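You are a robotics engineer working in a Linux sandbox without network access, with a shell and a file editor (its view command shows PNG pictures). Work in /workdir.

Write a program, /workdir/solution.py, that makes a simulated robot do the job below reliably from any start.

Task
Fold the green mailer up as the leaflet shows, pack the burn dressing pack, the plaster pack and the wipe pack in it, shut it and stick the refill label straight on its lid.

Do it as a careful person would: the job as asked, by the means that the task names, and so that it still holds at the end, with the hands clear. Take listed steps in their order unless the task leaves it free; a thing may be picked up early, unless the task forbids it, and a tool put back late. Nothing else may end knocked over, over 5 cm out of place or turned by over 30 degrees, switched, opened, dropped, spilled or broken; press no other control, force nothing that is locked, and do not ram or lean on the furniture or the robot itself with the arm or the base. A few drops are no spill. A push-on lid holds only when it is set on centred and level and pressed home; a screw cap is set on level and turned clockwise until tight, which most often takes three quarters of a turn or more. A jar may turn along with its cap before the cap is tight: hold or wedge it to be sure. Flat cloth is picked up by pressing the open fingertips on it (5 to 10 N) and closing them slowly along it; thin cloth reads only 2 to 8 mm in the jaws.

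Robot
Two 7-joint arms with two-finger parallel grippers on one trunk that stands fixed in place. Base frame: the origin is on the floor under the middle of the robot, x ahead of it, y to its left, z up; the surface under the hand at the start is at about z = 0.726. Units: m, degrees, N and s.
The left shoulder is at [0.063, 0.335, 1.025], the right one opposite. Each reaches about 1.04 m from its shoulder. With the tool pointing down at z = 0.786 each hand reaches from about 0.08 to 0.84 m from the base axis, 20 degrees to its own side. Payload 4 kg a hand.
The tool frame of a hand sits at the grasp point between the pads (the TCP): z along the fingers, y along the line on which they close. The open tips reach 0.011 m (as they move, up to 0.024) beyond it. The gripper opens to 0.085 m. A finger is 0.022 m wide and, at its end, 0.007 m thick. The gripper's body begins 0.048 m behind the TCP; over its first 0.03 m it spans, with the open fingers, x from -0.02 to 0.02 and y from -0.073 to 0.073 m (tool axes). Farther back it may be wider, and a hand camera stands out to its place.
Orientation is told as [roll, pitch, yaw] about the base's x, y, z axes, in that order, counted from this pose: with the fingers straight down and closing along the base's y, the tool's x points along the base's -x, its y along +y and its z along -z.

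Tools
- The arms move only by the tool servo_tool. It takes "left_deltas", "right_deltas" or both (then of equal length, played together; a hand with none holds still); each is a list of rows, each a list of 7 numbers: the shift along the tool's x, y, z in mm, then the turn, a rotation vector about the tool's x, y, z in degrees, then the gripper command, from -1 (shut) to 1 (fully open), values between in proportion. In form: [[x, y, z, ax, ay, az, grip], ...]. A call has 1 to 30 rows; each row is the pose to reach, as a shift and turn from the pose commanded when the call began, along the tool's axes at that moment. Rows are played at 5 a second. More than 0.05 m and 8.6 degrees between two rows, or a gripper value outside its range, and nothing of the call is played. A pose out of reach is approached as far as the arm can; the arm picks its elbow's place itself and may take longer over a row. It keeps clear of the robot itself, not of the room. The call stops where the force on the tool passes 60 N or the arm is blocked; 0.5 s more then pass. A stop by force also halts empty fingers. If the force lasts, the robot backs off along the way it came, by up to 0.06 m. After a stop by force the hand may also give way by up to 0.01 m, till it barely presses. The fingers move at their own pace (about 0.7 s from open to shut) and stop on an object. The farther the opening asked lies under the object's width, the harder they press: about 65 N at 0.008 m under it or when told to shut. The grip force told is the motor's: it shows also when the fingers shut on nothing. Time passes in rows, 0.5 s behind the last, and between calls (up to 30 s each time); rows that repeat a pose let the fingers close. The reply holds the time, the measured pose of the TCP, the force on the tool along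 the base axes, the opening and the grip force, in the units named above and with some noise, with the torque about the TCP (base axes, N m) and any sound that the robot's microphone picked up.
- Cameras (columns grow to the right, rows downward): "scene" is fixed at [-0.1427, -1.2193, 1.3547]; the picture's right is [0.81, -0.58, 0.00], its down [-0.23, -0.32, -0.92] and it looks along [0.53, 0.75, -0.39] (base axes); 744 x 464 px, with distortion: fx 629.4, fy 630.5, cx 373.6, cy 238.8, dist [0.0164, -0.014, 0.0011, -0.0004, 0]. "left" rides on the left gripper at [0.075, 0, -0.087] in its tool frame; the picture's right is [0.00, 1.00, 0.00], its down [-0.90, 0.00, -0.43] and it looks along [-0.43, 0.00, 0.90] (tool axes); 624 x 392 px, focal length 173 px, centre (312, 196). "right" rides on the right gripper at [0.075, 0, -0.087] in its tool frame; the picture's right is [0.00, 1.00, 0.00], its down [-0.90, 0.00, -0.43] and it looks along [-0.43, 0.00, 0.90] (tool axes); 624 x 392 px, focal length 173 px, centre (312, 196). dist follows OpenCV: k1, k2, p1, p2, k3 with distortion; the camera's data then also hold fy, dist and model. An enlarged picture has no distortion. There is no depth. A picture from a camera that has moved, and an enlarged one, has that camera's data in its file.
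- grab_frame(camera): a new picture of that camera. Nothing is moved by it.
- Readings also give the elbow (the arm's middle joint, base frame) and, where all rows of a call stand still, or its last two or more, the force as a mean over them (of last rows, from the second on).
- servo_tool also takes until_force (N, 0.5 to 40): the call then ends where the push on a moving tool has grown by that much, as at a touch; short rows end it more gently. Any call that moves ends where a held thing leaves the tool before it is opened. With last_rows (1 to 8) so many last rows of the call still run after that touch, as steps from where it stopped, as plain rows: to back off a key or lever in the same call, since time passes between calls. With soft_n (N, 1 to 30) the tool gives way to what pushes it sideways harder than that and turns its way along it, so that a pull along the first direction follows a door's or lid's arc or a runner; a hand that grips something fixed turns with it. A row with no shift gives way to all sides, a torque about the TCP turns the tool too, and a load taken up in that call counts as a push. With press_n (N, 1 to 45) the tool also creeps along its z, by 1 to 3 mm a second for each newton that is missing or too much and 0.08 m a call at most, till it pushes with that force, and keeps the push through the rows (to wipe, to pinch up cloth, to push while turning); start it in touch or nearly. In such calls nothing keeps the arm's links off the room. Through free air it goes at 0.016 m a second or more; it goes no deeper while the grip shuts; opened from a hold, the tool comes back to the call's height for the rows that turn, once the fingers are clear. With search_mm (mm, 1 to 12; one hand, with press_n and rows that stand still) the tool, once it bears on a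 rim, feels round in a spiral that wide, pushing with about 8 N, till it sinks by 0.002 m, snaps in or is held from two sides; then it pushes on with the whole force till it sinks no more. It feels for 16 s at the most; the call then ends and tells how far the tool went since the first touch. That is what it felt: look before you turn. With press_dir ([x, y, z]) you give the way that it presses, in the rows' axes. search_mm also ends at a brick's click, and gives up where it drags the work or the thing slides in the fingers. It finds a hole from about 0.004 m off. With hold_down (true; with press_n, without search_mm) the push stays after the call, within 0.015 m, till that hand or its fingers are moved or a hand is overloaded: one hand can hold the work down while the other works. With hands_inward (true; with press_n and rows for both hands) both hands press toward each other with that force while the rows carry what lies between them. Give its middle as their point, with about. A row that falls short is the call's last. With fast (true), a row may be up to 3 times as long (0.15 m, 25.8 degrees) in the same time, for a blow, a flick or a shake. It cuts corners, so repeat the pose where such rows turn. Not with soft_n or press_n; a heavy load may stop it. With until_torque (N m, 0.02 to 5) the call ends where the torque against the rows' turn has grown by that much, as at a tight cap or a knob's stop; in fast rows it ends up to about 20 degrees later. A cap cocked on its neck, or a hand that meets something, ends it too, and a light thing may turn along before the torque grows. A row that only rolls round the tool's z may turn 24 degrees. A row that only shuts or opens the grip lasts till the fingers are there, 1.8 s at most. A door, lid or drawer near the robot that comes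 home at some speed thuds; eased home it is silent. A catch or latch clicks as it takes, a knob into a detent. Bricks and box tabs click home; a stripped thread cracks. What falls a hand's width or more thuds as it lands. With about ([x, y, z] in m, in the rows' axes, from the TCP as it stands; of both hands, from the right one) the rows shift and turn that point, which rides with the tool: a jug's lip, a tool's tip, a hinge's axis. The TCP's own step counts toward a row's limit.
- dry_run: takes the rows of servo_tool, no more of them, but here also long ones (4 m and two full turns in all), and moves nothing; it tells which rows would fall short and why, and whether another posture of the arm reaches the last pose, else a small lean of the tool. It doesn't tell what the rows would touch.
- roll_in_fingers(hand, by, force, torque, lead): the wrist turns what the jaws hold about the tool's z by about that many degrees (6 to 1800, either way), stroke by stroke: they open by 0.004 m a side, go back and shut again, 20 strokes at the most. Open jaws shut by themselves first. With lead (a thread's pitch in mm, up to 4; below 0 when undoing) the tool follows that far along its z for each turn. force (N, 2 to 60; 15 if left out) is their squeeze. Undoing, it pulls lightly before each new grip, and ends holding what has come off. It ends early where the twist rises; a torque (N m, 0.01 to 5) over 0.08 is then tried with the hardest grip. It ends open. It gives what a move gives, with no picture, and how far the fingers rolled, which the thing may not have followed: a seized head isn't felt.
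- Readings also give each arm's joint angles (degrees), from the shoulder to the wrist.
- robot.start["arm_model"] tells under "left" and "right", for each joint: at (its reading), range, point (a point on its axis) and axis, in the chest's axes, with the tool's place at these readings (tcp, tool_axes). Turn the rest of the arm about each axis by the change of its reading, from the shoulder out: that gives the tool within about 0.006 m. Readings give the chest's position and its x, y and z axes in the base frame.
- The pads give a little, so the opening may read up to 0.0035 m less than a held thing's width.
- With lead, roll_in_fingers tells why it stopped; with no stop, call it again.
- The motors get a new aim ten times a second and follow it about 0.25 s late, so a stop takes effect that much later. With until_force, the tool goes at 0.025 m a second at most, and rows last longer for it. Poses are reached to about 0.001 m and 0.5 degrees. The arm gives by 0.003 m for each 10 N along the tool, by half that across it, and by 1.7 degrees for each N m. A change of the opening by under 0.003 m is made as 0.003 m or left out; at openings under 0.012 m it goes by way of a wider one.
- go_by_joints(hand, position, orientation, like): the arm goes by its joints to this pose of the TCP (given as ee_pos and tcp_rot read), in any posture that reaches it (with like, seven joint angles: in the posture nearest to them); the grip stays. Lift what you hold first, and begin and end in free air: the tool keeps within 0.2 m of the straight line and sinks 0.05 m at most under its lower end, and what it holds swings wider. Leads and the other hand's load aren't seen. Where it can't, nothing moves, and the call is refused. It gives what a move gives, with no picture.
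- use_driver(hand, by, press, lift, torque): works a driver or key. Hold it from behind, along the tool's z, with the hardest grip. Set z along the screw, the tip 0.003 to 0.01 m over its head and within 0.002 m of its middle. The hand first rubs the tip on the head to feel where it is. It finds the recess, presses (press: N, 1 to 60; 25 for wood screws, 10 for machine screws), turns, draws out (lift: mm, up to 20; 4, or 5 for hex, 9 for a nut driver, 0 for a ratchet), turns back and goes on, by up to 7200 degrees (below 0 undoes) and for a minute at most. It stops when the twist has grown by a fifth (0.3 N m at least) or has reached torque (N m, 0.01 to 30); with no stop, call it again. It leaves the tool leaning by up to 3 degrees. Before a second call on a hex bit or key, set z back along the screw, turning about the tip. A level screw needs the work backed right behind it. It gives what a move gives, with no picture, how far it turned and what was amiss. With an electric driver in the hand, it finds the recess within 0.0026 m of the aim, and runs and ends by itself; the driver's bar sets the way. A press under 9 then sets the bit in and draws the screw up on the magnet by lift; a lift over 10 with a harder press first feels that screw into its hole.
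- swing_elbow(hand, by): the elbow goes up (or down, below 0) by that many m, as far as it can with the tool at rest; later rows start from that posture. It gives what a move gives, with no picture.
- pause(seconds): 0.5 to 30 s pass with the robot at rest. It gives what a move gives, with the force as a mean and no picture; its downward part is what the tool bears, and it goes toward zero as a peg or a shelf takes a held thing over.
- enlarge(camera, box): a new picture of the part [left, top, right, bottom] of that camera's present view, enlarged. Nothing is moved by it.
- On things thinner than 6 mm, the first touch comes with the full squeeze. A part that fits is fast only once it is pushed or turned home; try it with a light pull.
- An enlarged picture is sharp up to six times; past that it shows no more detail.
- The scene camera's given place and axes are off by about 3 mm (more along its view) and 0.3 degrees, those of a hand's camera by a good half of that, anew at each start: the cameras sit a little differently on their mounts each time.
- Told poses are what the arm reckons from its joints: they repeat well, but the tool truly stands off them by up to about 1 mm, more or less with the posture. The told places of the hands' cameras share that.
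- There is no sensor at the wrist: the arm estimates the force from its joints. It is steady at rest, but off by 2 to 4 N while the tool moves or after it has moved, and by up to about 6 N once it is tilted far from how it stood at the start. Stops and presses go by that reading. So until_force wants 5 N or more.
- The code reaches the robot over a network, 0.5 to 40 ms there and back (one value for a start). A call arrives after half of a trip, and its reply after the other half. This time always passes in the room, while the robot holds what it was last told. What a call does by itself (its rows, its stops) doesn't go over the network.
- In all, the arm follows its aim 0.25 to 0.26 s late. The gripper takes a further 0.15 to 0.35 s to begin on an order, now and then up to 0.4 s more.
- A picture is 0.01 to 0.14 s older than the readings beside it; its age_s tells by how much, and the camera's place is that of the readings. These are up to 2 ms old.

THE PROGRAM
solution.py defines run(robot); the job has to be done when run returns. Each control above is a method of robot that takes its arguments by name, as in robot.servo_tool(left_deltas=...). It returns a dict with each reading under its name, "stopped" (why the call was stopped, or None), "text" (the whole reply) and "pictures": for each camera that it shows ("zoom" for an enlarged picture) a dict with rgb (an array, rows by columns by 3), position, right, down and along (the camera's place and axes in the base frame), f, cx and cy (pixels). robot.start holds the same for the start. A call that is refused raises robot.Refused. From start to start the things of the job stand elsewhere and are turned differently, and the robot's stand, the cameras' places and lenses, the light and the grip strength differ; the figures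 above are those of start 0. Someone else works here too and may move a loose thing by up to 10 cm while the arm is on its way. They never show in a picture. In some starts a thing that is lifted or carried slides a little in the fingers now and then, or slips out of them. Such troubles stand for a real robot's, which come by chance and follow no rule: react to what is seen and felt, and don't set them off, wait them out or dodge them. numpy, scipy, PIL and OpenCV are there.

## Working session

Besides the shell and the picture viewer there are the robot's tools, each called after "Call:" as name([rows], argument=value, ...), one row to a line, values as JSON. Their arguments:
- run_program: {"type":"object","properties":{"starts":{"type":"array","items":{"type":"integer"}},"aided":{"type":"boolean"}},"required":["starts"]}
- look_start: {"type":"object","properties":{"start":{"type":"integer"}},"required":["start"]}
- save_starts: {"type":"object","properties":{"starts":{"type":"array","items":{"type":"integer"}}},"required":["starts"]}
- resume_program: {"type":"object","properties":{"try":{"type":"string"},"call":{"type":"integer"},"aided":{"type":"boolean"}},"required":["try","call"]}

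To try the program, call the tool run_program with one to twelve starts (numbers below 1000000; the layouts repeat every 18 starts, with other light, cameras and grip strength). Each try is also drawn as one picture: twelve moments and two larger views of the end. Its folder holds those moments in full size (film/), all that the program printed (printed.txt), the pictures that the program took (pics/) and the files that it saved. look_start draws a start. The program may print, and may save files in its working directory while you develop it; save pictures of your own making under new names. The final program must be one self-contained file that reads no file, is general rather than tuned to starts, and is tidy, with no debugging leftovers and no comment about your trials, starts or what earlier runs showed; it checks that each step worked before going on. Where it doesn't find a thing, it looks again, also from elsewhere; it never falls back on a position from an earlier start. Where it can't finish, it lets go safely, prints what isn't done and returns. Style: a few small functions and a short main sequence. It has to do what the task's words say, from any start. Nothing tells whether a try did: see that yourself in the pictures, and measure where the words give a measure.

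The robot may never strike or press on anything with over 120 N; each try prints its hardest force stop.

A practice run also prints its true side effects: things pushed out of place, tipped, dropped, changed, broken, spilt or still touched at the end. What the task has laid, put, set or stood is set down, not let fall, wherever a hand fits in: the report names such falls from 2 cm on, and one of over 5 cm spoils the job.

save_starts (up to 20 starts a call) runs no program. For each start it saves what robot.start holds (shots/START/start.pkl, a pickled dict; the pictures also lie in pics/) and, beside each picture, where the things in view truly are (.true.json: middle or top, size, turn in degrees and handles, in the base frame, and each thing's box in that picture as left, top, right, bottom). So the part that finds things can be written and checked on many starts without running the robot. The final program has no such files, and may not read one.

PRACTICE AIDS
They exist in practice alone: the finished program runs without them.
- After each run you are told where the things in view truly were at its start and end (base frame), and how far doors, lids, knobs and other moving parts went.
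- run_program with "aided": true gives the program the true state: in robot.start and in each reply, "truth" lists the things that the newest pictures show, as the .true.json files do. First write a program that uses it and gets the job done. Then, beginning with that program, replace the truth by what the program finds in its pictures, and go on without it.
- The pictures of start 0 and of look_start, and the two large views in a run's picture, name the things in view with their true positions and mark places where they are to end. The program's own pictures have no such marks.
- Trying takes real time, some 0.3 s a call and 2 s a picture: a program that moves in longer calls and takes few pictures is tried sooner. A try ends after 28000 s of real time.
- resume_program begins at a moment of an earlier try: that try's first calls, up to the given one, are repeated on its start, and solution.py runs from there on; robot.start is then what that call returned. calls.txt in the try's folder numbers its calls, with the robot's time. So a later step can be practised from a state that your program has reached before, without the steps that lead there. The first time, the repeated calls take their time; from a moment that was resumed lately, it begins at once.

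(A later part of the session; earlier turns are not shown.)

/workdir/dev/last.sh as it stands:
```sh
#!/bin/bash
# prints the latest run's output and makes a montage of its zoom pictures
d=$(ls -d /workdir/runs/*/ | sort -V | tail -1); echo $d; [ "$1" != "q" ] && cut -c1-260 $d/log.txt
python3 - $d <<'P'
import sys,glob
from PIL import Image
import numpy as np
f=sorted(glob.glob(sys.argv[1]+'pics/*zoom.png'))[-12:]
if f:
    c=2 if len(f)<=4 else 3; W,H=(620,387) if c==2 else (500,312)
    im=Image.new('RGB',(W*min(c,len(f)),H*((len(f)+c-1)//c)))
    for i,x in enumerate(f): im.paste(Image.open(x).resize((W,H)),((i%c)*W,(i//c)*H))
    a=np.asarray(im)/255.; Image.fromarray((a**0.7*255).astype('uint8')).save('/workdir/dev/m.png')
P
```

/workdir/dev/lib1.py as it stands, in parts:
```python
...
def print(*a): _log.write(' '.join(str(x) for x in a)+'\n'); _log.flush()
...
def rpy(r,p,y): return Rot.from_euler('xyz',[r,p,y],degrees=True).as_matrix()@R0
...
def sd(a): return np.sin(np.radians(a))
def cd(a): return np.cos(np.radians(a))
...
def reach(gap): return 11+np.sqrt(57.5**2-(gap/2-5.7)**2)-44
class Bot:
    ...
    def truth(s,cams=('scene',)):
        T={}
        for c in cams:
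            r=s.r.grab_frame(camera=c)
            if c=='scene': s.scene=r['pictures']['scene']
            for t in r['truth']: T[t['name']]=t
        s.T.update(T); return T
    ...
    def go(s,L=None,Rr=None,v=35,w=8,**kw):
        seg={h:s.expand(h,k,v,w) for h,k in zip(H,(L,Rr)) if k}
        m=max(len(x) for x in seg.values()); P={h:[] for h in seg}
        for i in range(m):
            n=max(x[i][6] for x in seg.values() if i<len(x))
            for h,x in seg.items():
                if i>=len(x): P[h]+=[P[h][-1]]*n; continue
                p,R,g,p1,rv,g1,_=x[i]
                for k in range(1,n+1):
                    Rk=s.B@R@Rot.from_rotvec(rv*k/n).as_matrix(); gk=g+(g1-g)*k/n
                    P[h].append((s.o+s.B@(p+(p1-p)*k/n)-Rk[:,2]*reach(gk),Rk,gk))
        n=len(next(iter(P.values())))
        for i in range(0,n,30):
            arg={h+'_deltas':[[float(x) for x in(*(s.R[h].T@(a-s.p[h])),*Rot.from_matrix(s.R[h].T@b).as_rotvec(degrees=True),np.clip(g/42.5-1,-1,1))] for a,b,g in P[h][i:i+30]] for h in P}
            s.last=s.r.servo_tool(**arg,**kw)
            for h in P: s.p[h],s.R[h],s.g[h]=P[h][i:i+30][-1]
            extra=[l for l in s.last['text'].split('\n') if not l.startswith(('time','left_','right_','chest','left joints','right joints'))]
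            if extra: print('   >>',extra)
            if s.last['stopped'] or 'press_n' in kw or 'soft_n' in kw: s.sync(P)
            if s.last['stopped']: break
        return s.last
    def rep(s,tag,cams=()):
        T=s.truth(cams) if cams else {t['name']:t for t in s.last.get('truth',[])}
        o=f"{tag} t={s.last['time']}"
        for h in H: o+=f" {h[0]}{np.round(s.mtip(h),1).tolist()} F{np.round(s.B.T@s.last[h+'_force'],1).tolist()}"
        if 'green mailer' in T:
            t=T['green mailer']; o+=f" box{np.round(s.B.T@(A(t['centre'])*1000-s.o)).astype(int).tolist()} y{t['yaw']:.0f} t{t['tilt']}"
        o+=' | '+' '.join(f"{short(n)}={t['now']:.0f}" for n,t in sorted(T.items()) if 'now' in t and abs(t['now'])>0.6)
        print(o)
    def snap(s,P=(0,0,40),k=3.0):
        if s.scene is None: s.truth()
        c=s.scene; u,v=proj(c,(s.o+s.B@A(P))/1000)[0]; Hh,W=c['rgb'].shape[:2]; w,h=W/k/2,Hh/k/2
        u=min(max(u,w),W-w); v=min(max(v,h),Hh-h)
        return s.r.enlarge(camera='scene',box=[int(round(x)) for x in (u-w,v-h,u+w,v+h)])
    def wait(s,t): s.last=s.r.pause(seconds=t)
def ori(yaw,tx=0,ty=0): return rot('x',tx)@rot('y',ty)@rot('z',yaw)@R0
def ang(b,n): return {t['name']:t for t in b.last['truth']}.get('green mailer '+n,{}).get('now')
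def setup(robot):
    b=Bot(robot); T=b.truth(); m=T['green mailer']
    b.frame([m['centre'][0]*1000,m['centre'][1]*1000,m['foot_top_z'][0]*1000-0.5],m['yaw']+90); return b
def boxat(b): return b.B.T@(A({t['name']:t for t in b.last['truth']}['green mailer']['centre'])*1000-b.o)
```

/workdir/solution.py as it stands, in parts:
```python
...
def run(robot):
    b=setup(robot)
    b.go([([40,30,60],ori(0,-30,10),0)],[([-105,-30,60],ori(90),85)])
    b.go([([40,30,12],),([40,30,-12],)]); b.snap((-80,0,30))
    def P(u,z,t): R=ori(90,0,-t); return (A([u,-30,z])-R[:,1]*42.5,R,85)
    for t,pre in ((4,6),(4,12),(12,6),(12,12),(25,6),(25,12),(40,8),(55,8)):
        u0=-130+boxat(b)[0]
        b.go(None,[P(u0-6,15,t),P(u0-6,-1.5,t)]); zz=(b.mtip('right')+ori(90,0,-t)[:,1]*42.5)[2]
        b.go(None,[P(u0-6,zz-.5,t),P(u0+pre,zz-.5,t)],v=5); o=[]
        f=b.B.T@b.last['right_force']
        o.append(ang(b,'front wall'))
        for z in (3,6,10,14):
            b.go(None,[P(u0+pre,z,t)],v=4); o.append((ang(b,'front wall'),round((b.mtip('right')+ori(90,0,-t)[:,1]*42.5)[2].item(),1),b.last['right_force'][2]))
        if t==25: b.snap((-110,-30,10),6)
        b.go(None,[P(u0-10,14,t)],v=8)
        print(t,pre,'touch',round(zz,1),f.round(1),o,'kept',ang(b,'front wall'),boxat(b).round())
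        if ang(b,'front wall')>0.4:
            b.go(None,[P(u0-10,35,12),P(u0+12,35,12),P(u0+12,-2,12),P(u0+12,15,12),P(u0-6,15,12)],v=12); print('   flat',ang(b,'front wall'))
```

```bash
cd /workdir; python3 - <<'E'
import pickle
for i in range(18):
    d=pickle.load(open(f'/workdir/shots/{i}/start.pkl','rb'))
    print(i,d['left_joint angles'],d['right_joint angles'],d['left_tcp_rot'],d['right_tcp_rot'],d['chest position'][2])
E
```

```text
0 [31.0, 23.3, -23.7, 80.1, 9.3, 78.5, 125.2] [35.5, 23.8, 75.5, 88.3, -23.0, 85.7, -139.6] [0.0, 0.0, 0.0] [0.0, 0.0, 0.0] 1.0248
1 [1.3, 35.3, -38.5, 77.2, 21.9, 74.9, 139.8] [-58.3, 33.6, -92.8, 92.7, 33.5, 89.2, 144.4] [0.0, 0.0, 0.0] [0.0, 0.0, 0.0] 1.0249
2 [38.7, 19.7, -6.8, 90.2, 2.4, 70.2, 134.2] [5.0, 36.9, 46.2, 75.7, -26.2, 78.1, -139.4] [0.0, -0.1, 0.0] [0.0, 0.0, 0.0] 1.0248
3 [21.5, 25.8, -19.8, 79.1, 8.7, 76.6, 138.5] [38.8, 38.1, 73.8, 93.7, -37.4, 77.1, -139.4] [0.0, 0.0, 0.0] [0.0, 0.0, -0.1] 1.0248
4 [33.7, 27.2, -23.6, 81.9, 10.9, 73.2, 121.9] [-4.0, 16.3, 34.9, 84.8, -9.4, 81.8, -140.8] [-0.1, 0.0, 0.0] [0.0, 0.0, 0.0] 1.0247
5 [21.7, 28.2, -20.2, 83.6, 10.1, 69.9, 136.8] [-34.5, 33.0, -61.5, 86.8, 29.4, 77.6, 150.6] [0.0, -0.1, 0.0] [0.0, -0.1, 0.0] 1.0247
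6 [22.5, 28.2, -18.9, 84.2, 9.4, 69.2, 137.4] [-38.4, 45.2, -77.9, 81.0, 44.0, 87.9, 143.3] [0.0, 0.0, -0.1] [0.0, 0.0, 0.0] 1.0248
7 [-12.3, 29.2, -48.9, 76.5, 21.7, 83.7, 144.9] [-37.0, 34.0, -77.9, 85.8, 33.2, 86.7, 139.4] [0.0, 0.0, 0.0] [0.1, 0.0, 0.0] 1.0247
8 [-5.1, 33.5, -42.5, 81.6, 22.9, 73.6, 141.0] [-45.7, 29.4, -80.1, 85.8, 29.0, 88.7, 146.3] [-0.1, -0.1, 0.0] [0.0, -0.1, -0.1] 1.0249
9 [40.6, 18.6, -5.0, 82.5, 1.6, 79.0, 134.3] [32.8, 22.3, 66.6, 84.1, -20.4, 86.8, -146.7] [0.0, 0.0, 0.0] [0.0, -0.1, 0.0] 1.0247
10 [43.1, 19.3, -0.8, 89.3, 0.3, 71.4, 136.0] [20.4, 40.2, 63.0, 79.6, -35.6, 81.4, -138.1] [0.0, 0.0, 0.0] [0.0, 0.0, -0.1] 1.0249
11 [5.8, 38.1, -38.0, 73.7, 23.1, 75.7, 136.7] [8.6, 31.0, 46.6, 80.7, -22.5, 77.8, -141.4] [0.0, -0.1, 0.0] [0.0, 0.0, 0.0] 1.0249
12 [-1.4, 18.6, -36.9, 87.0, 11.3, 78.3, 143.6] [-21.7, 29.6, -53.3, 89.0, 24.3, 73.7, 145.1] [0.1, 0.1, 0.0] [0.0, 0.0, 0.0] 1.0246
13 [-11.3, 32.2, -49.0, 81.2, 24.3, 77.6, 141.6] [-39.6, 48.5, -80.7, 83.8, 47.7, 87.3, 140.3] [0.0, 0.1, 0.0] [-0.1, 0.0, 0.0] 1.0247
14 [23.8, 23.3, 38.1, 89.3, -14.8, 72.4, -163.4] [-21.3, 5.6, 17.8, 97.9, -1.7, 76.8, -140.5] [0.0, -0.1, -0.1] [0.0, 0.1, 0.1] 1.0249
15 [4.8, 22.1, -36.5, 80.6, 13.2, 81.6, 138.9] [-37.6, 45.7, -77.7, 80.8, 44.4, 87.8, 142.7] [0.1, 0.0, -0.1] [0.0, 0.0, 0.0] 1.0248
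16 [9.9, 22.7, -30.4, 81.8, 11.5, 78.5, 139.4] [36.7, 30.8, 68.7, 88.4, -28.9, 80.6, -146.0] [0.0, 0.0, -0.1] [0.0, -0.1, 0.0] 1.0248
17 [21.6, 22.9, -17.1, 75.3, 6.6, 82.8, 141.7] [-47.7, 22.9, 18.0, 78.3, -7.0, 79.9, -114.4] [0.0, 0.0, 0.1] [0.0, 0.0, 0.0] 1.0246
```

View /workdir/shots/6/pics/000_scene.png

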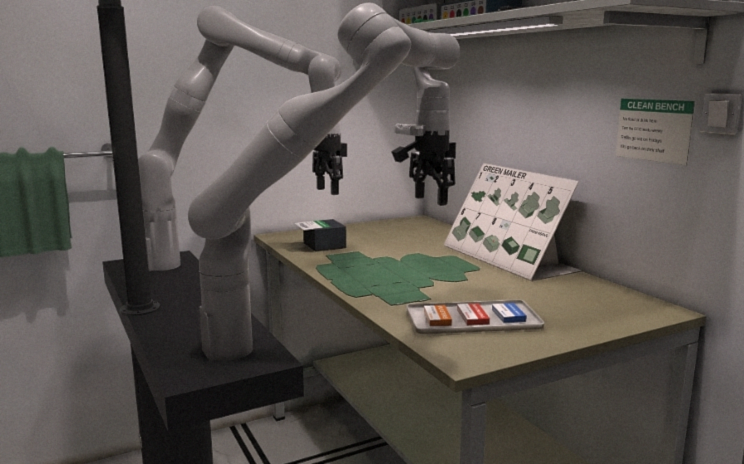

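```bash
cd /workdir; python3 - <<'E'
s=open('dev/lib1.py').read()
s=s.replace("if s.last['stopped'] or 'press_n'","if s.last['stopped'] or 'out of reach' in s.last['text'] or 'press_n'")
s=s.replace("m['yaw']+90); return b","""m['yaw']+90)
    for h,sg in zip(H,(1,-1)):
        b.last=robot.go_by_joints(hand=h,position=[0.45,0.3*sg,1.0],orientation=[0,0,180],like=[5,15,0,90,0,75,-5])
        print(b.last['time'],b.last[h+'_joint angles'],b.last[h+'_ee_pos'],b.last[h+'_tcp_rot'])
        b.p[h]=A([450,300.*sg,1000]); b.R[h]=rpy(0,0,180)
    b.truth()
    return b""")
open('dev/lib1.py','w').write(s)
t=open('solution.py').read()
t=t[t.index('def run'):].replace('ori(0,-30,10)','ori(180,-30,10)')
open('solution.py','w').write(s+t)
E
```

```text
(no output)
```

Call:
run_program(starts=[12], aided=true)

```text
start 12: the program ran to its end; ended at 76 s after 66 calls; force stops 0; side effects: refill is still touched; picture: runs/009_start12/film.png
truly, at the start (base frame, m): green mailer middle [0.617, 0.078, 0.726], turned -88.0 degrees; burn dressing pack middle [0.692, -0.373, 0.737], turned 144.0 degrees; green mailer inside top [0.621, 0.078, 0.728], turned -88.0 degrees; plaster pack middle [0.741, -0.306, 0.737], turned 142.0 degrees; wipe pack middle [0.642, -0.442, 0.737], turned 146.0 degrees; refill label middle [0.638, 0.397, 0.8], turned -102.0 degrees; green mailer right inner wall middle [0.624, -0.13, 0.726], turned to 0.0 degrees (shut 90.0, open 0.0); green mailer right front ear middle [0.527, -0.047, 0.726], turned to -0.0 degrees (shut 90.0, open 0.0); green mailer right wall top middle [0.623, -0.092, 0.726], turned to 0.0 degrees (shut 90.0, open 0.0); green mailer left front ear middle [0.519, 0.198, 0.726], turned to -0.0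 degrees (shut 90.0, open 0.0); green mailer front wall middle [0.522, 0.075, 0.726], turned to 0.0 degrees (shut 90.0, open 0.0); green mailer right outer wall middle [0.621, -0.055, 0.726], turned to 0.0 degrees (shut 90.0, open 0.0); refill tray middle [0.692, -0.373, 0.732], turned 144.0 degrees; green mailer left outer wall middle [0.613, 0.211, 0.726], turned to 0.0 degrees (shut 90.0, open 0.0); green mailer left wall top middle [0.612, 0.249, 0.726], turned to 0.0 degrees (shut 90.0, open 0.0); green mailer left inner wall middle [0.611, 0.286, 0.726], turned to 0.0 degrees (shut 90.0, open 0.0)
truly, at the end (base frame, m): green mailer middle [0.628, 0.077, 0.726], turned -86.0 degrees; burn dressing pack middle [0.692, -0.373, 0.737], turned 144.0 degrees; green mailer inside top [0.632, 0.078, 0.728], turned -86.0 degrees; plaster pack middle [0.741, -0.306, 0.737], turned 142.0 degrees; wipe pack middle [0.642, -0.442, 0.737], turned 146.0 degrees; refill label middle [0.638, 0.397, 0.8], turned -102.0 degrees; green mailer front wall middle [0.533, 0.071, 0.726], turned to -0.0 degrees (shut 90.0, open 0.0); green mailer back wall middle [0.724, 0.084, 0.726], turned to 0.0 degrees (shut 90.0, open 0.0); green mailer left back ear middle [0.714, 0.206, 0.726], turned to 0.1 degrees (shut 90.0, open 0.0); green mailer left outer wall middle [0.619, 0.21, 0.726], turned to 0.0 degrees (shut 90.0, open 0.0); green mailer right front ear middle [0.542, -0.051, 0.726], turned to 0.0 degrees (shut 90.0, open 0.0); green mailer left wall top middle [0.616, 0.248, 0.726], turned to -0.0 degrees (shut 90.0, open 0.0); green mailer lid middle [0.818, 0.091, 0.726], turned to -0.0 degrees (shut 90.0, open 0.0); green mailer left front ear middle [0.525, 0.193, 0.726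], turned to 0.0 degrees (shut 90.0, open 0.0); green mailer left lid wing middle [0.811, 0.203, 0.726], turned to 0.0 degrees (shut 90.0, open 0.0); green mailer left inner wall middle [0.614, 0.285, 0.726], turned to -0.0 degrees (shut 90.0, open 0.0)
truly, parts that move: green mailer right inner wall turns from 90 (shut) to 0 (open) degrees: 0 at the start, 0 to 0 on the way, 0 at the end; green mailer right front ear turns from 90 (shut) to 0 (open) degrees: -0 at the start, -0 to -0 on the way, 0 at the end; green mailer right wall top turns from 90 (shut) to 0 (open) degrees: 0 at the start, 0 to 0 on the way, 0 at the end; green mailer left front ear turns from 90 (shut) to 0 (open) degrees: -0 at the start, -0 to -0 on the way, 0 at the end; green mailer front wall turns from 90 (shut) to 0 (open) degrees: 0 at the start, 0 to 7.4 on the way, -0 at the end; green mailer right outer wall turns from 90 (shut) to 0 (open) degrees: 0 at the start, 0 to 0.1 on the way, 0 at the end; green mailer left outer wall turns from 90 (shut) to 0 (open) degrees: 0 at the start, 0 to 0.1 on the way, 0 at the end; green mailer left wall top turns from 90 (shut) to 0 (open) degrees: 0 at the start, 0 to 0 on the way, -0 at the end
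```

```bash
cd /workdir; dev/last.sh
```

```text
/workdir/runs/009_start12/
8.2 [4.5, 14.2, 0.1, 99.0, 0.1, 66.9, -4.6] [0.4501, 0.2992, 0.9996] [-0.2, -0.1, -179.9]
16.4 [2.1, 14.1, -2.5, 99.1, 0.4, 66.7, -4.6] [0.4504, -0.2998, 0.9996] [-0.3, 0.1, -179.9]
4 6 touch 0.2 [-4.5 -1.4  3.4] [-0.0, (0.3, 0.2, 0.4), (2.9, 3.5, 0.4), (4.9, 8.0, -1.4), (0.5, 14.7, 1.6)] kept 0.5 [ 3. -0.  2.]
   flat -0.0
4 12 touch 0.5 [-9.6 -3.3  5.7] [-0.0, (-0.0, -0.3, 2.1), (2.2, 2.6, -0.1), (5.1, 5.9, -1.0), (6.4, 10.2, 0.1)] kept 0.2 [ 8. -0.  2.]
12 6 touch 0.6 [-6.3 -1.1  4.5] [0.1, (0.1, 0.7, 0.8), (1.8, 2.8, -0.5), (4.9, 7.0, -0.5), (5.6, 10.8, -2.3)] kept 0.4 [ 8. -0.  2.]
12 12 touch 0.7 [-13.3  -3.    7.4] [0.2, (0.3, 0.3, 2.8), (1.4, 1.8, 0.4), (4.2, 5.1, 0.5), (7.4, 9.9, -1.6)] kept 0.0 [11. -0.  2.]
25 6 touch 0.9 [-2.7  1.4  5.9] [-0.0, (-0.0, 3.9, 3.9), (-0.0, 5.2, 1.8), (-0.0, 9.7, 1.0), (-0.0, 13.3, 1.2)] kept -0.0 [11. -0.  2.]
25 12 touch 0.7 [-3.1 -0.6  5.8] [-0.0, (-0.0, 4.2, 6.1), (-0.0, 5.2, 0.7), (-0.0, 9.4, 1.3), (-0.0, 13.5, 0.5)] kept -0.0 [11. -0.  2.]
40 8 touch 0.7 [-0.  -0.2  4.4] [-0.0, (-0.0, 2.8, 3.0), (-0.0, 5.6, 4.0), (-0.0, 9.1, 1.1), (-0.0, 13.9, -0.4)] kept -0.0 [11. -1.  2.]
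55 8 touch 0.4 [ 1.  -0.2  7.3] [-0.0, (-0.0, 3.1, 3.5), (-0.0, 5.9, 4.4), (-0.0, 9.5, 2.4), (-0.0, 13.4, 1.3)] kept -0.0 [11. -1.  2.]
```

```bash
cd /workdir; cat dev/lib1.py > solution.py; cat >> solution.py <<'E'
def run(robot):
    b=setup(robot)
    b.go([([45,30,60],ori(180,-30,15),0)],[([-105,-30,60],ori(90),85)])
    b.go([([45,30,12],),([45,30,-12],)]); b.snap((-80,0,30))
    def P(u,z,t): R=ori(90,0,-t); return (A([u,-30,z])-R[:,1]*42.5,R,85)
    t=10;pre=10;u0=-130
    b.go(None,[P(u0-6,15,t),P(u0-6,-1.5,t)])
    b.go(None,[P(u0-6,0,t),P(u0+pre,0,t)],v=5); b.rep('pre')
    b.go(None,[P(-62-(68-pre*max(0,1-a/50))*cd(a),(68-pre*max(0,1-a/50))*sd(a),t+max(0,a-10)*0.7) for a in range(5,51,5)],v=10); b.rep('lifted')
    b.snap((-80,0,30))
    b.go(None,[P(-150,40,35)],v=10); b.rep('released'); b.wait(5); b.rep('5s')
    b.go(None,[P(-170,70,35),([-160,-30,80],ori(90),0),([-160,-30,1],)])
    def Q(a): return ([-62-(50*cd(a)+1.5*sd(a))-7,-30,1+50*sd(a)-1.5*cd(a)],)
    for top in (70,90,90,110,130,150):
        if ang(b,'front wall')<8: break
        b.go(None,[([-150,-30,6],ori(90,0,-40))]+[([-115,-30,4],),([-105,-30,25],),(Q(60)[0],ori(90,0,-40)),(Q(70)[0],ori(90,0,-30))]+[Q(a) for a in range(70,top+1,10)],v=10); b.rep(f'to {top}')
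        if top==130: b.snap((-80,0,30))
        b.go(None,[Q(a) for a in range(top,69,-10)]+[([-150,-30,45],)],v=10); b.rep('released'); b.wait(5); b.rep('5s')
    b.wait(30); b.rep('30s')
    b.snap((-80,0,30))
E
```

```text
(no output)
```

Call:
run_program(starts=[12], aided=true)

```text
start 12: the program ran to its end; ended at 67 s after 16 calls; force stops 0; side effects: refill is still touched; picture: runs/010_start12/film.png
truly, at the start (base frame, m): green mailer middle [0.617, 0.078, 0.726], turned -88.0 degrees; burn dressing pack middle [0.692, -0.373, 0.737], turned 144.0 degrees; green mailer inside top [0.621, 0.078, 0.728], turned -88.0 degrees; plaster pack middle [0.741, -0.306, 0.737], turned 142.0 degrees; wipe pack middle [0.642, -0.442, 0.737], turned 146.0 degrees; refill label middle [0.638, 0.397, 0.8], turned -102.0 degrees; green mailer right inner wall middle [0.624, -0.13, 0.726], turned to 0.0 degrees (shut 90.0, open 0.0); green mailer right front ear middle [0.527, -0.047, 0.726], turned to -0.0 degrees (shut 90.0, open 0.0); green mailer right wall top middle [0.623, -0.092, 0.726], turned to 0.0 degrees (shut 90.0, open 0.0); green mailer left front ear middle [0.519, 0.198, 0.726], turned to -0.0 degrees (shut 90.0, open 0.0); green mailer front wall middle [0.522, 0.075, 0.726], turned to 0.0 degrees (shut 90.0, open 0.0); green mailer right outer wall middle [0.621, -0.055, 0.726], turned to 0.0 degrees (shut 90.0, open 0.0); refill tray middle [0.692, -0.373, 0.732], turned 144.0 degrees; green mailer left outer wall middle [0.613, 0.211, 0.726], turned to 0.0 degrees (shut 90.0, open 0.0); green mailer left wall top middle [0.612, 0.249, 0.726], turned to 0.0 degrees (shut 90.0, open 0.0); green mailer left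 inner wall middle [0.611, 0.286, 0.726], turned to 0.0 degrees (shut 90.0, open 0.0)
truly, at the end (base frame, m): green mailer middle [0.619, 0.078, 0.726], turned -88.0 degrees; burn dressing pack middle [0.692, -0.373, 0.737], turned 144.0 degrees; green mailer inside top [0.623, 0.078, 0.728], turned -88.0 degrees; plaster pack middle [0.741, -0.306, 0.737], turned 142.0 degrees; wipe pack middle [0.642, -0.442, 0.737], turned 146.0 degrees; refill label middle [0.638, 0.397, 0.8], turned -102.0 degrees; green mailer back wall middle [0.715, 0.081, 0.726], turned to 0.0 degrees (shut 90.0, open 0.0); green mailer front wall middle [0.523, 0.075, 0.726], turned to -0.0 degrees (shut 90.0, open 0.0); green mailer left back ear middle [0.71, 0.203, 0.726], turned to 0.0 degrees (shut 90.0, open 0.0); green mailer left outer wall middle [0.615, 0.211, 0.726], turned to 0.0 degrees (shut 90.0, open 0.0); green mailer right front ear middle [0.528, -0.048, 0.726], turned to 0.0 degrees (shut 90.0, open 0.0); green mailer left wall top middle [0.614, 0.249, 0.726], turned to -0.0 degrees (shut 90.0, open 0.0); green mailer lid middle [0.81, 0.084, 0.726], turned to -0.0 degrees (shut 90.0, open 0.0); green mailer left lid wing middle [0.806, 0.197, 0.726], turned to 0.0 degrees (shut 90.0, open 0.0); green mailer left front ear middle [0.521, 0.197, 0.726], turned to 0.0 degrees (shut 90.0, open 0.0); green mailer right back ear middle [0.718, -0.042, 0.726], turned to 0.0 degrees (shut 90.0, open 0.0)
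truly, parts that move: green mailer right inner wall turns from 90 (shut) to 0 (open) degrees: 0 at the start, 0 to 0 on the way, 0 at the end; green mailer right front ear turns from 90 (shut) to 0 (open) degrees: -0 at the start, -0 to -0 on the way, 0 at the end; green mailer right wall top turns from 90 (shut) to 0 (open) degrees: 0 at the start, 0 to 0 on the way, 0 at the end; green mailer left front ear turns from 90 (shut) to 0 (open) degrees: -0 at the start, -0 to -0 on the way, 0 at the end; green mailer front wall turns from 90 (shut) to 0 (open) degrees: 0 at the start, 0 to 0 on the way, -0 at the end; green mailer right outer wall turns from 90 (shut) to 0 (open) degrees: 0 at the start, 0 to 0 on the way, 0 at the end; green mailer left outer wall turns from 90 (shut) to 0 (open) degrees: 0 at the start, 0 to 0 on the way, 0 at the end; green mailer left wall top turns from 90 (shut) to 0 (open) degrees: 0 at the start, 0 to 0 on the way, -0 at the end
```

```bash
cd /workdir; dev/last.sh
```

```text
/workdir/runs/010_start12/
8.2 [4.2, 14.2, 0.1, 98.9, 0.0, 67.1, -4.1] [0.4505, 0.3003, 1.0001] [0.0, -0.2, -180.0]
16.4 [2.8, 14.3, -1.7, 98.8, 0.4, 67.2, -4.3] [0.4498, -0.3004, 0.9996] [0.0, -0.3, -179.7]
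pre t=23.9 l[46.7, 29.8, 5.0] F[-9.7, 4.9, 24.6] r[-79.0, -29.6, 10.7] F[1.8, 0.5, 4.9] box[1, 0, 2] y-88 t0 | 
lifted t=27.2 l[46.9, 29.7, 5.0] F[-9.5, 4.8, 24.7] r[-72.4, -29.8, 78.5] F[2.8, -1.4, 2.8] box[1, 0, 2] y-88 t0 | 
released t=28.7 l[47.0, 29.7, 5.0] F[-9.5, 4.8, 24.8] r[-114.6, -30.0, 63.9] F[2.3, 1.2, 0.5] box[1, 0, 2] y-88 t0 | 
5s t=34.2 l[47.3, 29.6, 5.0] F[-8.9, 4.5, 24.4] r[-115.1, -30.0, 64.2] F[2.5, 1.9, 0.0] box[1, 0, 2] y-88 t0 | 
30s t=67.3 l[48.0, 29.1, 4.9] F[-7.1, 3.6, 23.6] r[-160.2, -30.1, 0.7] F[1.0, -0.0, 1.3] box[2, 0, 2] y-88 t0 | 
```

```bash
cd /workdir; python3 - <<'E'
t=open('solution.py').read()
t=t.replace("t=10;pre=10","t=3;pre=11").replace("P(u0-6,-1.5,t)","P(u0-6,-2.5,t)").replace("[P(u0-6,0,t),P(u0+pre,0,t)]","[P(u0+pre,-2,t)]").replace("t+max(0,a-10)*0.7","t+max(0,a-20)*0.7")
open('solution.py','w').write(t)
E
head -5 runs/010_start12/calls.txt
```

```text
1 0.0 s grab_frame
2 8.2 s go_by_joints
3 16.4 s go_by_joints
4 16.4 s grab_frame
5 20.1 s servo_tool
```

Call:
run_program(starts=[12], aided=true)

```text
start 12: the program ran to its end; ended at 66 s after 16 calls; force stops 0; side effects: refill is still touched; picture: runs/011_start12/film.png
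truly, at the start (base frame, m): green mailer middle [0.617, 0.078, 0.726], turned -88.0 degrees; burn dressing pack middle [0.692, -0.373, 0.737], turned 144.0 degrees; green mailer inside top [0.621, 0.078, 0.728], turned -88.0 degrees; plaster pack middle [0.741, -0.306, 0.737], turned 142.0 degrees; wipe pack middle [0.642, -0.442, 0.737], turned 146.0 degrees; refill label middle [0.638, 0.397, 0.8], turned -102.0 degrees; green mailer right inner wall middle [0.624, -0.13, 0.726], turned to 0.0 degrees (shut 90.0, open 0.0); green mailer right front ear middle [0.527, -0.047, 0.726], turned to -0.0 degrees (shut 90.0, open 0.0); green mailer right wall top middle [0.623, -0.092, 0.726], turned to 0.0 degrees (shut 90.0, open 0.0); green mailer left front ear middle [0.519, 0.198, 0.726], turned to -0.0 degrees (shut 90.0, open 0.0); green mailer front wall middle [0.522, 0.075, 0.726], turned to 0.0 degrees (shut 90.0, open 0.0); green mailer right outer wall middle [0.621, -0.055, 0.726], turned to 0.0 degrees (shut 90.0, open 0.0); refill tray middle [0.692, -0.373, 0.732], turned 144.0 degrees; green mailer left outer wall middle [0.613, 0.211, 0.726], turned to 0.0 degrees (shut 90.0, open 0.0); green mailer left wall top middle [0.612, 0.249, 0.726], turned to 0.0 degrees (shut 90.0, open 0.0); green mailer left inner wall middle [0.611, 0.286, 0.726], turned to 0.0 degrees (shut 90.0, open 0.0)
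truly, at the end (base frame, m): green mailer middle [0.623, 0.077, 0.726], turned -87.0 degrees; burn dressing pack middle [0.692, -0.373, 0.737], turned 144.0 degrees; green mailer inside top [0.627, 0.077, 0.728], turned -87.0 degrees; plaster pack middle [0.741, -0.306, 0.737], turned 142.0 degrees; wipe pack middle [0.642, -0.442, 0.737], turned 146.0 degrees; refill label middle [0.638, 0.397, 0.8], turned -102.0 degrees; green mailer back wall middle [0.719, 0.083, 0.726], turned to 0.0 degrees (shut 90.0, open 0.0); green mailer front wall middle [0.527, 0.072, 0.726], turned to -0.1 degrees (shut 90.0, open 0.0); green mailer left back ear middle [0.711, 0.205, 0.726], turned to 0.1 degrees (shut 90.0, open 0.0); green mailer left outer wall middle [0.615, 0.21, 0.727], turned to 0.3 degrees (shut 90.0, open 0.0); green mailer right front ear middle [0.535, -0.05, 0.726], turned to -0.0 degrees (shut 90.0, open 0.0); green mailer left wall top middle [0.613, 0.248, 0.727], turned to -0.1 degrees (shut 90.0, open 0.0); green mailer lid middle [0.813, 0.088, 0.727], turned to 0.2 degrees (shut 90.0, open 0.0); green mailer left lid wing middle [0.807, 0.201, 0.727], turned to 0.0 degrees (shut 90.0, open 0.0); green mailer left front ear middle [0.522, 0.194, 0.726], turned to -0.0 degrees (shut 90.0, open 0.0); green mailer right back ear middle [0.724, -0.04, 0.726], turned to 0.1 degrees (shut 90.0, open 0.0)
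truly, parts that move: green mailer right inner wall turns from 90 (shut) to 0 (open) degrees: 0 at the start, 0 to 0 on the way, 0 at the end; green mailer right front ear turns from 90 (shut) to 0 (open) degrees: -0 at the start, -0 to -0 on the way, -0 at the end; green mailer right wall top turns from 90 (shut) to 0 (open) degrees: 0 at the start, 0 to 0 on the way, 0 at the end; green mailer left front ear turns from 90 (shut) to 0 (open) degrees: -0 at the start, -0 to -0 on the way, -0 at the end; green mailer front wall turns from 90 (shut) to 0 (open) degrees: 0 at the start, -0.1 to 14.9 on the way, -0.1 at the end; green mailer right outer wall turns from 90 (shut) to 0 (open) degrees: 0 at the start, 0 to 1.9 on the way, 1.9 at the end; green mailer left outer wall turns from 90 (shut) to 0 (open) degrees: 0 at the start, 0 to 1.9 on the way, 0.3 at the end; green mailer left wall top turns from 90 (shut) to 0 (open) degrees: 0 at the start, -0.1 to 0 on the way, -0.1 at the end
```

```bash
cd /workdir; dev/last.sh
```

```text
/workdir/runs/011_start12/
8.2 [4.3, 14.0, 0.1, 99.0, 0.0, 66.9, -4.3] [0.4505, 0.3, 1.0003] [-0.1, 0.1, -180.0]
16.4 [2.2, 14.1, -2.6, 99.1, 0.8, 66.8, -4.9] [0.45, -0.2997, 0.9999] [0.1, 0.0, -179.8]
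pre t=23.6 l[49.5, 30.8, 4.9] F[-5.6, 4.0, 22.9] r[-83.9, -28.7, 1.7] F[-7.5, -1.7, 6.1] box[3, 0, 2] y-88 t0 | 
lifted t=26.2 l[52.1, 30.7, 5.4] F[-1.7, 2.7, 22.7] r[-74.8, -30.9, 66.7] F[-10.3, -3.3, 4.1] box[7, 0, 12] y-87 t10 | B=10 F=15 low=2 row=2
released t=27.7 l[51.7, 30.8, 4.6] F[-2.1, 2.6, 22.1] r[-115.1, -30.3, 64.4] F[0.4, 0.6, 1.1] box[6, -1, 2] y-87 t0 | 
5s t=33.2 l[51.7, 30.8, 4.6] F[-2.4, 2.7, 22.2] r[-115.6, -29.7, 64.5] F[0.3, 0.2, 0.4] box[6, -1, 2] y-87 t0 | 
30s t=66.2 l[51.7, 30.6, 4.6] F[-2.3, 2.5, 22.2] r[-160.3, -29.9, 1.2] F[2.4, -0.2, -0.1] box[6, -1, 2] y-87 t0 | 
```

```bash
cd /workdir; python3 - <<'E'
t=open('solution.py').read()
t=t.replace("[45,30,","[5,55,").replace("ori(180,-30,15)","ori(180,-30,10)")
t=t.replace("""b.go(None,[P(-62-(68-pre*max(0,1-a/50))*cd(a),(68-pre*max(0,1-a/50))*sd(a),t+max(0,a-20)*0.7) for a in range(5,51,5)],v=10); b.rep('lifted')""",
"""b.go(None,[P(-62-(68-pre*max(0,1-a/30))*cd(a),(68-pre*max(0,1-a/30))*sd(a)-a/6,t+max(0,a-20)*0.7) for a in range(5,51,5)],v=10); b.rep('lifted')""")
open('solution.py','w').write(t)
E
```

```text
(no output)
```

Call:
run_program(starts=[12], aided=true)

```text
start 12: the program ran to its end; ended at 67 s after 16 calls; force stops 0; side effects: refill is still touched; picture: runs/012_start12/film.png
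truly, at the start (base frame, m): green mailer middle [0.617, 0.078, 0.726], turned -88.0 degrees; burn dressing pack middle [0.692, -0.373, 0.737], turned 144.0 degrees; green mailer inside top [0.621, 0.078, 0.728], turned -88.0 degrees; plaster pack middle [0.741, -0.306, 0.737], turned 142.0 degrees; wipe pack middle [0.642, -0.442, 0.737], turned 146.0 degrees; refill label middle [0.638, 0.397, 0.8], turned -102.0 degrees; green mailer right inner wall middle [0.624, -0.13, 0.726], turned to 0.0 degrees (shut 90.0, open 0.0); green mailer right front ear middle [0.527, -0.047, 0.726], turned to -0.0 degrees (shut 90.0, open 0.0); green mailer right wall top middle [0.623, -0.092, 0.726], turned to 0.0 degrees (shut 90.0, open 0.0); green mailer left front ear middle [0.519, 0.198, 0.726], turned to -0.0 degrees (shut 90.0, open 0.0); green mailer front wall middle [0.522, 0.075, 0.726], turned to 0.0 degrees (shut 90.0, open 0.0); green mailer right outer wall middle [0.621, -0.055, 0.726], turned to 0.0 degrees (shut 90.0, open 0.0); refill tray middle [0.692, -0.373, 0.732], turned 144.0 degrees; green mailer left outer wall middle [0.613, 0.211, 0.726], turned to 0.0 degrees (shut 90.0, open 0.0); green mailer left wall top middle [0.612, 0.249, 0.726], turned to 0.0 degrees (shut 90.0, open 0.0); green mailer left inner wall middle [0.611, 0.286, 0.726], turned to 0.0 degrees (shut 90.0, open 0.0)
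truly, at the end (base frame, m): green mailer middle [0.622, 0.078, 0.726], turned -87.0 degrees; burn dressing pack middle [0.692, -0.373, 0.737], turned 144.0 degrees; green mailer inside top [0.626, 0.078, 0.728], turned -87.0 degrees; plaster pack middle [0.741, -0.306, 0.737], turned 142.0 degrees; wipe pack middle [0.642, -0.442, 0.737], turned 146.0 degrees; refill label middle [0.638, 0.397, 0.8], turned -102.0 degrees; green mailer left outer wall middle [0.616, 0.211, 0.726], turned to 0.0 degrees (shut 90.0, open 0.0); green mailer front wall middle [0.526, 0.073, 0.727], turned to 0.7 degrees (shut 90.0, open 0.0); green mailer left back ear middle [0.711, 0.205, 0.726], turned to 0.0 degrees (shut 90.0, open 0.0); green mailer left wall top middle [0.614, 0.248, 0.726], turned to -0.0 degrees (shut 90.0, open 0.0); green mailer back wall middle [0.718, 0.082, 0.726], turned to 0.0 degrees (shut 90.0, open 0.0); green mailer right front ear middle [0.533, -0.049, 0.727], turned to 0.0 degrees (shut 90.0, open 0.0); green mailer left front ear middle [0.521, 0.196, 0.727], turned to 0.0 degrees (shut 90.0, open 0.0); green mailer left inner wall middle [0.612, 0.286, 0.726], turned to -0.0 degrees (shut 90.0, open 0.0); green mailer left lid wing middle [0.807, 0.2, 0.726], turned to 0.0 degrees (shut 90.0, open 0.0); green mailer lid middle [0.812, 0.087, 0.726], turned to -0.0 degrees (shut 90.0, open 0.0)
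truly, parts that move: green mailer right inner wall turns from 90 (shut) to 0 (open) degrees: 0 at the start, 0 to 0 on the way, 0 at the end; green mailer right front ear turns from 90 (shut) to 0 (open) degrees: -0 at the start, -0 to -0 on the way, 0 at the end; green mailer right wall top turns from 90 (shut) to 0 (open) degrees: 0 at the start, 0 to 0 on the way, 0 at the end; green mailer left front ear turns from 90 (shut) to 0 (open) degrees: -0 at the start, -0 to -0 on the way, 0 at the end; green mailer front wall turns from 90 (shut) to 0 (open) degrees: 0 at the start, 0 to 0.7 on the way, 0.7 at the end; green mailer right outer wall turns from 90 (shut) to 0 (open) degrees: 0 at the start, 0 to 0 on the way, 0 at the end; green mailer left outer wall turns from 90 (shut) to 0 (open) degrees: 0 at the start, 0 to 0 on the way, 0 at the end; green mailer left wall top turns from 90 (shut) to 0 (open) degrees: 0 at the start, 0 to 0 on the way, -0 at the end
```

```bash
cd /workdir; dev/last.sh
```

```text
/workdir/runs/012_start12/
8.2 [4.3, 14.0, 0.1, 99.0, 0.0, 66.9, -4.3] [0.4505, 0.3, 1.0003] [-0.1, 0.1, -180.0]
16.4 [2.2, 14.1, -2.6, 99.1, 0.8, 66.8, -4.9] [0.45, -0.2997, 0.9999] [0.1, 0.0, -179.8]
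pre t=23.1 l[7.9, 55.0, 4.0] F[-7.1, 5.8, 26.6] r[-84.3, -28.8, 1.9] F[-9.0, -2.7, 7.6] box[3, 0, 2] y-88 t0 | 
lifted t=25.8 l[9.0, 54.9, 4.0] F[-5.9, 5.5, 26.4] r[-67.2, -29.5, 61.6] F[0.8, -0.4, 0.2] box[5, 0, 2] y-87 t0 | F=1
released t=28.1 l[9.0, 54.9, 4.0] F[-5.9, 5.5, 26.2] r[-114.8, -30.0, 64.7] F[-0.2, 0.0, 2.4] box[5, 0, 2] y-87 t0 | F=1
5s t=33.6 l[9.1, 54.8, 4.0] F[-5.7, 5.3, 26.1] r[-114.9, -30.0, 64.8] F[-0.2, 0.1, 2.4] box[5, 0, 2] y-87 t0 | F=1
30s t=66.6 l[9.4, 54.5, 4.0] F[-5.0, 4.8, 25.7] r[-159.5, -29.6, 1.2] F[1.2, 0.5, 2.2] box[5, 0, 2] y-87 t0 | F=1
```

```bash
cd /workdir; cat dev/lib1.py > solution.py; cat >> solution.py <<'E'
def run(robot):
    b=setup(robot)
    X=A([130,-250,0.])
    def touch(R,g,off,tag,X=X,zs=(-1,-6)):
        o=R@A(off); out=[]
        b.go(None,[(X+[0,0,15]-o,R,g),(None,),(None,)])
        for z in zs:
            b.go(None,[(X+[0,0,z]-o,R,g),(None,)],v=6)
            Rm=b.B.T@rpy(*b.last['right_tcp_rot']); e=b.B.T@(A(b.last['right_ee_pos'])*1000-b.o)
            out.append((round((e+Rm[:,2]*reach(g)+Rm@off)[2].item(),1),b.last['right_force'][2],b.last['right_finger_gap']))
        print(tag,out)
        if tag in(('open',25),('open',55),('open',0)): b.snap(X+[0,0,10],10)
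        b.go(None,[(X+[0,0,15]-o,R,g)])
    b.go(None,[(X+[0,0,60],ori(180),0)])
    for t in (0,10,20,30,45,55): touch(ori(180,t),0,(0,0,0),('closed y',t))
    b.go(None,[(X+[0,0,60],ori(180),85)])
    for t in (1,5,12,25,40,55): touch(ori(180,t),85,(0,42.5,0),('open',t))
    b.go(None,[(X+[0,0,60],ori(90),0)])
    for t in (0,10,20,30,45,60): touch(ori(270-180,0,0) if t==0 else ori(180,0,-t),0,(0,0,0),('closed x',t))
    b.go(None,[(X+[0,0,60],ori(180),0)])
    touch(ori(180),0,(0,0,0),'card',A([30,-210,0.]),(1,-4,-12))
    touch(ori(180),0,(0,0,0),'table',A([80,-210,0.]),(-2,-7,-15))
E
```

```text
(no output)
```

Call:
run_program(starts=[12], aided=true)

```text
start 12: the program ran to its end; ended at 118 s after 92 calls; force stops 0; side effects: none; picture: runs/013_start12/film.png
truly, at the start (base frame, m): green mailer middle [0.617, 0.078, 0.726], turned -88.0 degrees; burn dressing pack middle [0.692, -0.373, 0.737], turned 144.0 degrees; green mailer inside top [0.621, 0.078, 0.728], turned -88.0 degrees; plaster pack middle [0.741, -0.306, 0.737], turned 142.0 degrees; wipe pack middle [0.642, -0.442, 0.737], turned 146.0 degrees; refill label middle [0.638, 0.397, 0.8], turned -102.0 degrees; green mailer right inner wall middle [0.624, -0.13, 0.726], turned to 0.0 degrees (shut 90.0, open 0.0); green mailer right front ear middle [0.527, -0.047, 0.726], turned to -0.0 degrees (shut 90.0, open 0.0); green mailer right wall top middle [0.623, -0.092, 0.726], turned to 0.0 degrees (shut 90.0, open 0.0); green mailer left front ear middle [0.519, 0.198, 0.726], turned to -0.0 degrees (shut 90.0, open 0.0); green mailer front wall middle [0.522, 0.075, 0.726], turned to 0.0 degrees (shut 90.0, open 0.0); green mailer right outer wall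 middle [0.621, -0.055, 0.726], turned to 0.0 degrees (shut 90.0, open 0.0); refill tray middle [0.692, -0.373, 0.732], turned 144.0 degrees; green mailer left outer wall middle [0.613, 0.211, 0.726], turned to 0.0 degrees (shut 90.0, open 0.0); green mailer left wall top middle [0.612, 0.249, 0.726], turned to 0.0 degrees (shut 90.0, open 0.0); green mailer left inner wall middle [0.611, 0.286, 0.726], turned to 0.0 degrees (shut 90.0, open 0.0)
truly, at the end (base frame, m): green mailer middle [0.617, 0.078, 0.726], turned -88.0 degrees; burn dressing pack middle [0.692, -0.376, 0.737], turned 144.0 degrees; green mailer inside top [0.621, 0.078, 0.728], turned -88.0 degrees; plaster pack middle [0.74, -0.309, 0.737], turned 142.0 degrees; wipe pack middle [0.642, -0.445, 0.737], turned 146.0 degrees; refill label middle [0.638, 0.397, 0.8], turned -102.0 degrees; green mailer right inner wall middle [0.624, -0.13, 0.726], turned to 0.1 degrees (shut 90.0, open 0.0); green mailer right back ear middle [0.716, -0.041, 0.726], turned to -0.0 degrees (shut 90.0, open 0.0); green mailer right wall top middle [0.623, -0.092, 0.726], turned to -0.0 degrees (shut 90.0, open 0.0); green mailer right outer wall middle [0.621, -0.055, 0.726], turned to 0.0 degrees (shut 90.0, open 0.0); green mailer right lid wing middle [0.812, -0.028, 0.726], turned to 0.0 degrees (shut 90.0, open 0.0); green mailer right front ear middle [0.527, -0.047, 0.726], turned to -0.0 degrees (shut 90.0, open 0.0); green mailer back wall middle [0.713, 0.081, 0.726], turned to 0.0 degrees (shut 90.0, open 0.0); green mailer lid middle [0.808, 0.084, 0.726], turned to 0.0 degrees (shut 90.0, open 0.0); refill tray middle [0.692, -0.376, 0.732], turned 144.0 degrees; green mailer front wall middle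 [0.522, 0.075, 0.726], turned to -0.0 degrees (shut 90.0, open 0.0)
truly, parts that move: green mailer right inner wall turns from 90 (shut) to 0 (open) degrees: 0 at the start, 0 to 0.1 on the way, 0.1 at the end; green mailer right front ear turns from 90 (shut) to 0 (open) degrees: -0 at the start, -0 to -0 on the way, -0 at the end; green mailer right wall top turns from 90 (shut) to 0 (open) degrees: 0 at the start, 0 to 0 on the way, -0 at the end; green mailer left front ear turns from 90 (shut) to 0 (open) degrees: -0 at the start, -0 to -0 on the way, -0 at the end; green mailer front wall turns from 90 (shut) to 0 (open) degrees: 0 at the start, 0 to 0 on the way, -0 at the end; green mailer right outer wall turns from 90 (shut) to 0 (open) degrees: 0 at the start, 0 to 0 on the way, 0 at the end; green mailer left outer wall turns from 90 (shut) to 0 (open) degrees: 0 at the start, 0 to 0 on the way, 0 at the end; green mailer left wall top turns from 90 (shut) to 0 (open) degrees: 0 at the start, 0 to 0 on the way, 0 at the end
```

```bash
cd /workdir; dev/last.sh
```

```text
/workdir/runs/013_start12/
8.2 [4.3, 14.0, 0.1, 99.0, 0.0, 66.9, -4.3] [0.4505, 0.3, 1.0003] [-0.1, 0.1, -180.0]
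16.4 [2.2, 14.1, -2.6, 99.1, 0.8, 66.8, -4.9] [0.45, -0.2997, 0.9999] [0.1, 0.0, -179.8]
('closed y', 0) [(-0.1, 1.8, 0.0), (-0.1, 8.8, 0.0)]
('closed y', 10) [(0.7, 4.8, 0.0), (0.7, 12.1, 0.0)]
('closed y', 20) [(1.3, 6.2, 0.0), (1.3, 12.0, 0.0)]
('closed y', 30) [(2.1, 5.8, 0.0), (2.0, 12.7, 0.0)]
('closed y', 45) [(3.5, 6.6, 0.0), (3.4, 13.0, 0.0)]
('closed y', 55) [(11.5, 18.5, 0.0), (10.6, 23.4, 0.0)]
('open', 1) [(0.1, 3.5, 0.0851), (-0.3, 9.2, 0.0856)]
('open', 5) [(0.2, 4.9, 0.0851), (-0.4, 10.6, 0.0856)]
('open', 12) [(0.9, 4.8, 0.0851), (-0.5, 7.8, 0.086)]
('open', 25) [(1.1, 5.8, 0.0856), (-2.8, 5.4, 0.086)]
('open', 40) [(0.6, 4.7, 0.0856), (-2.5, 7.5, 0.086)]
('open', 55) [(4.0, 8.8, 0.0856), (0.6, 11.7, 0.0856)]
('closed x', 0) [(-0.0, 4.0, 0.0), (-0.0, 9.8, 0.0)]
('closed x', 10) [(1.8, 5.9, 0.0), (1.8, 12.5, 0.0)]
('closed x', 20) [(3.7, 7.4, 0.0), (3.7, 13.5, 0.0)]
('closed x', 30) [(5.6, 12.8, 0.0), (5.6, 19.1, 0.0)]
('closed x', 45) [(7.9, 13.7, 0.0), (7.9, 20.5, 0.0)]
('closed x', 60) [(9.7, 18.1, 0.0), (9.8, 25.1, 0.0)]
card [(2.9, 6.0, 0.0), (2.7, 12.9, 0.0), (2.5, 25.1, 0.0)]
table [(-0.0, 6.0, 0.0), (-0.0, 11.8, 0.0), (-0.0, 23.0, 0.0)]
```

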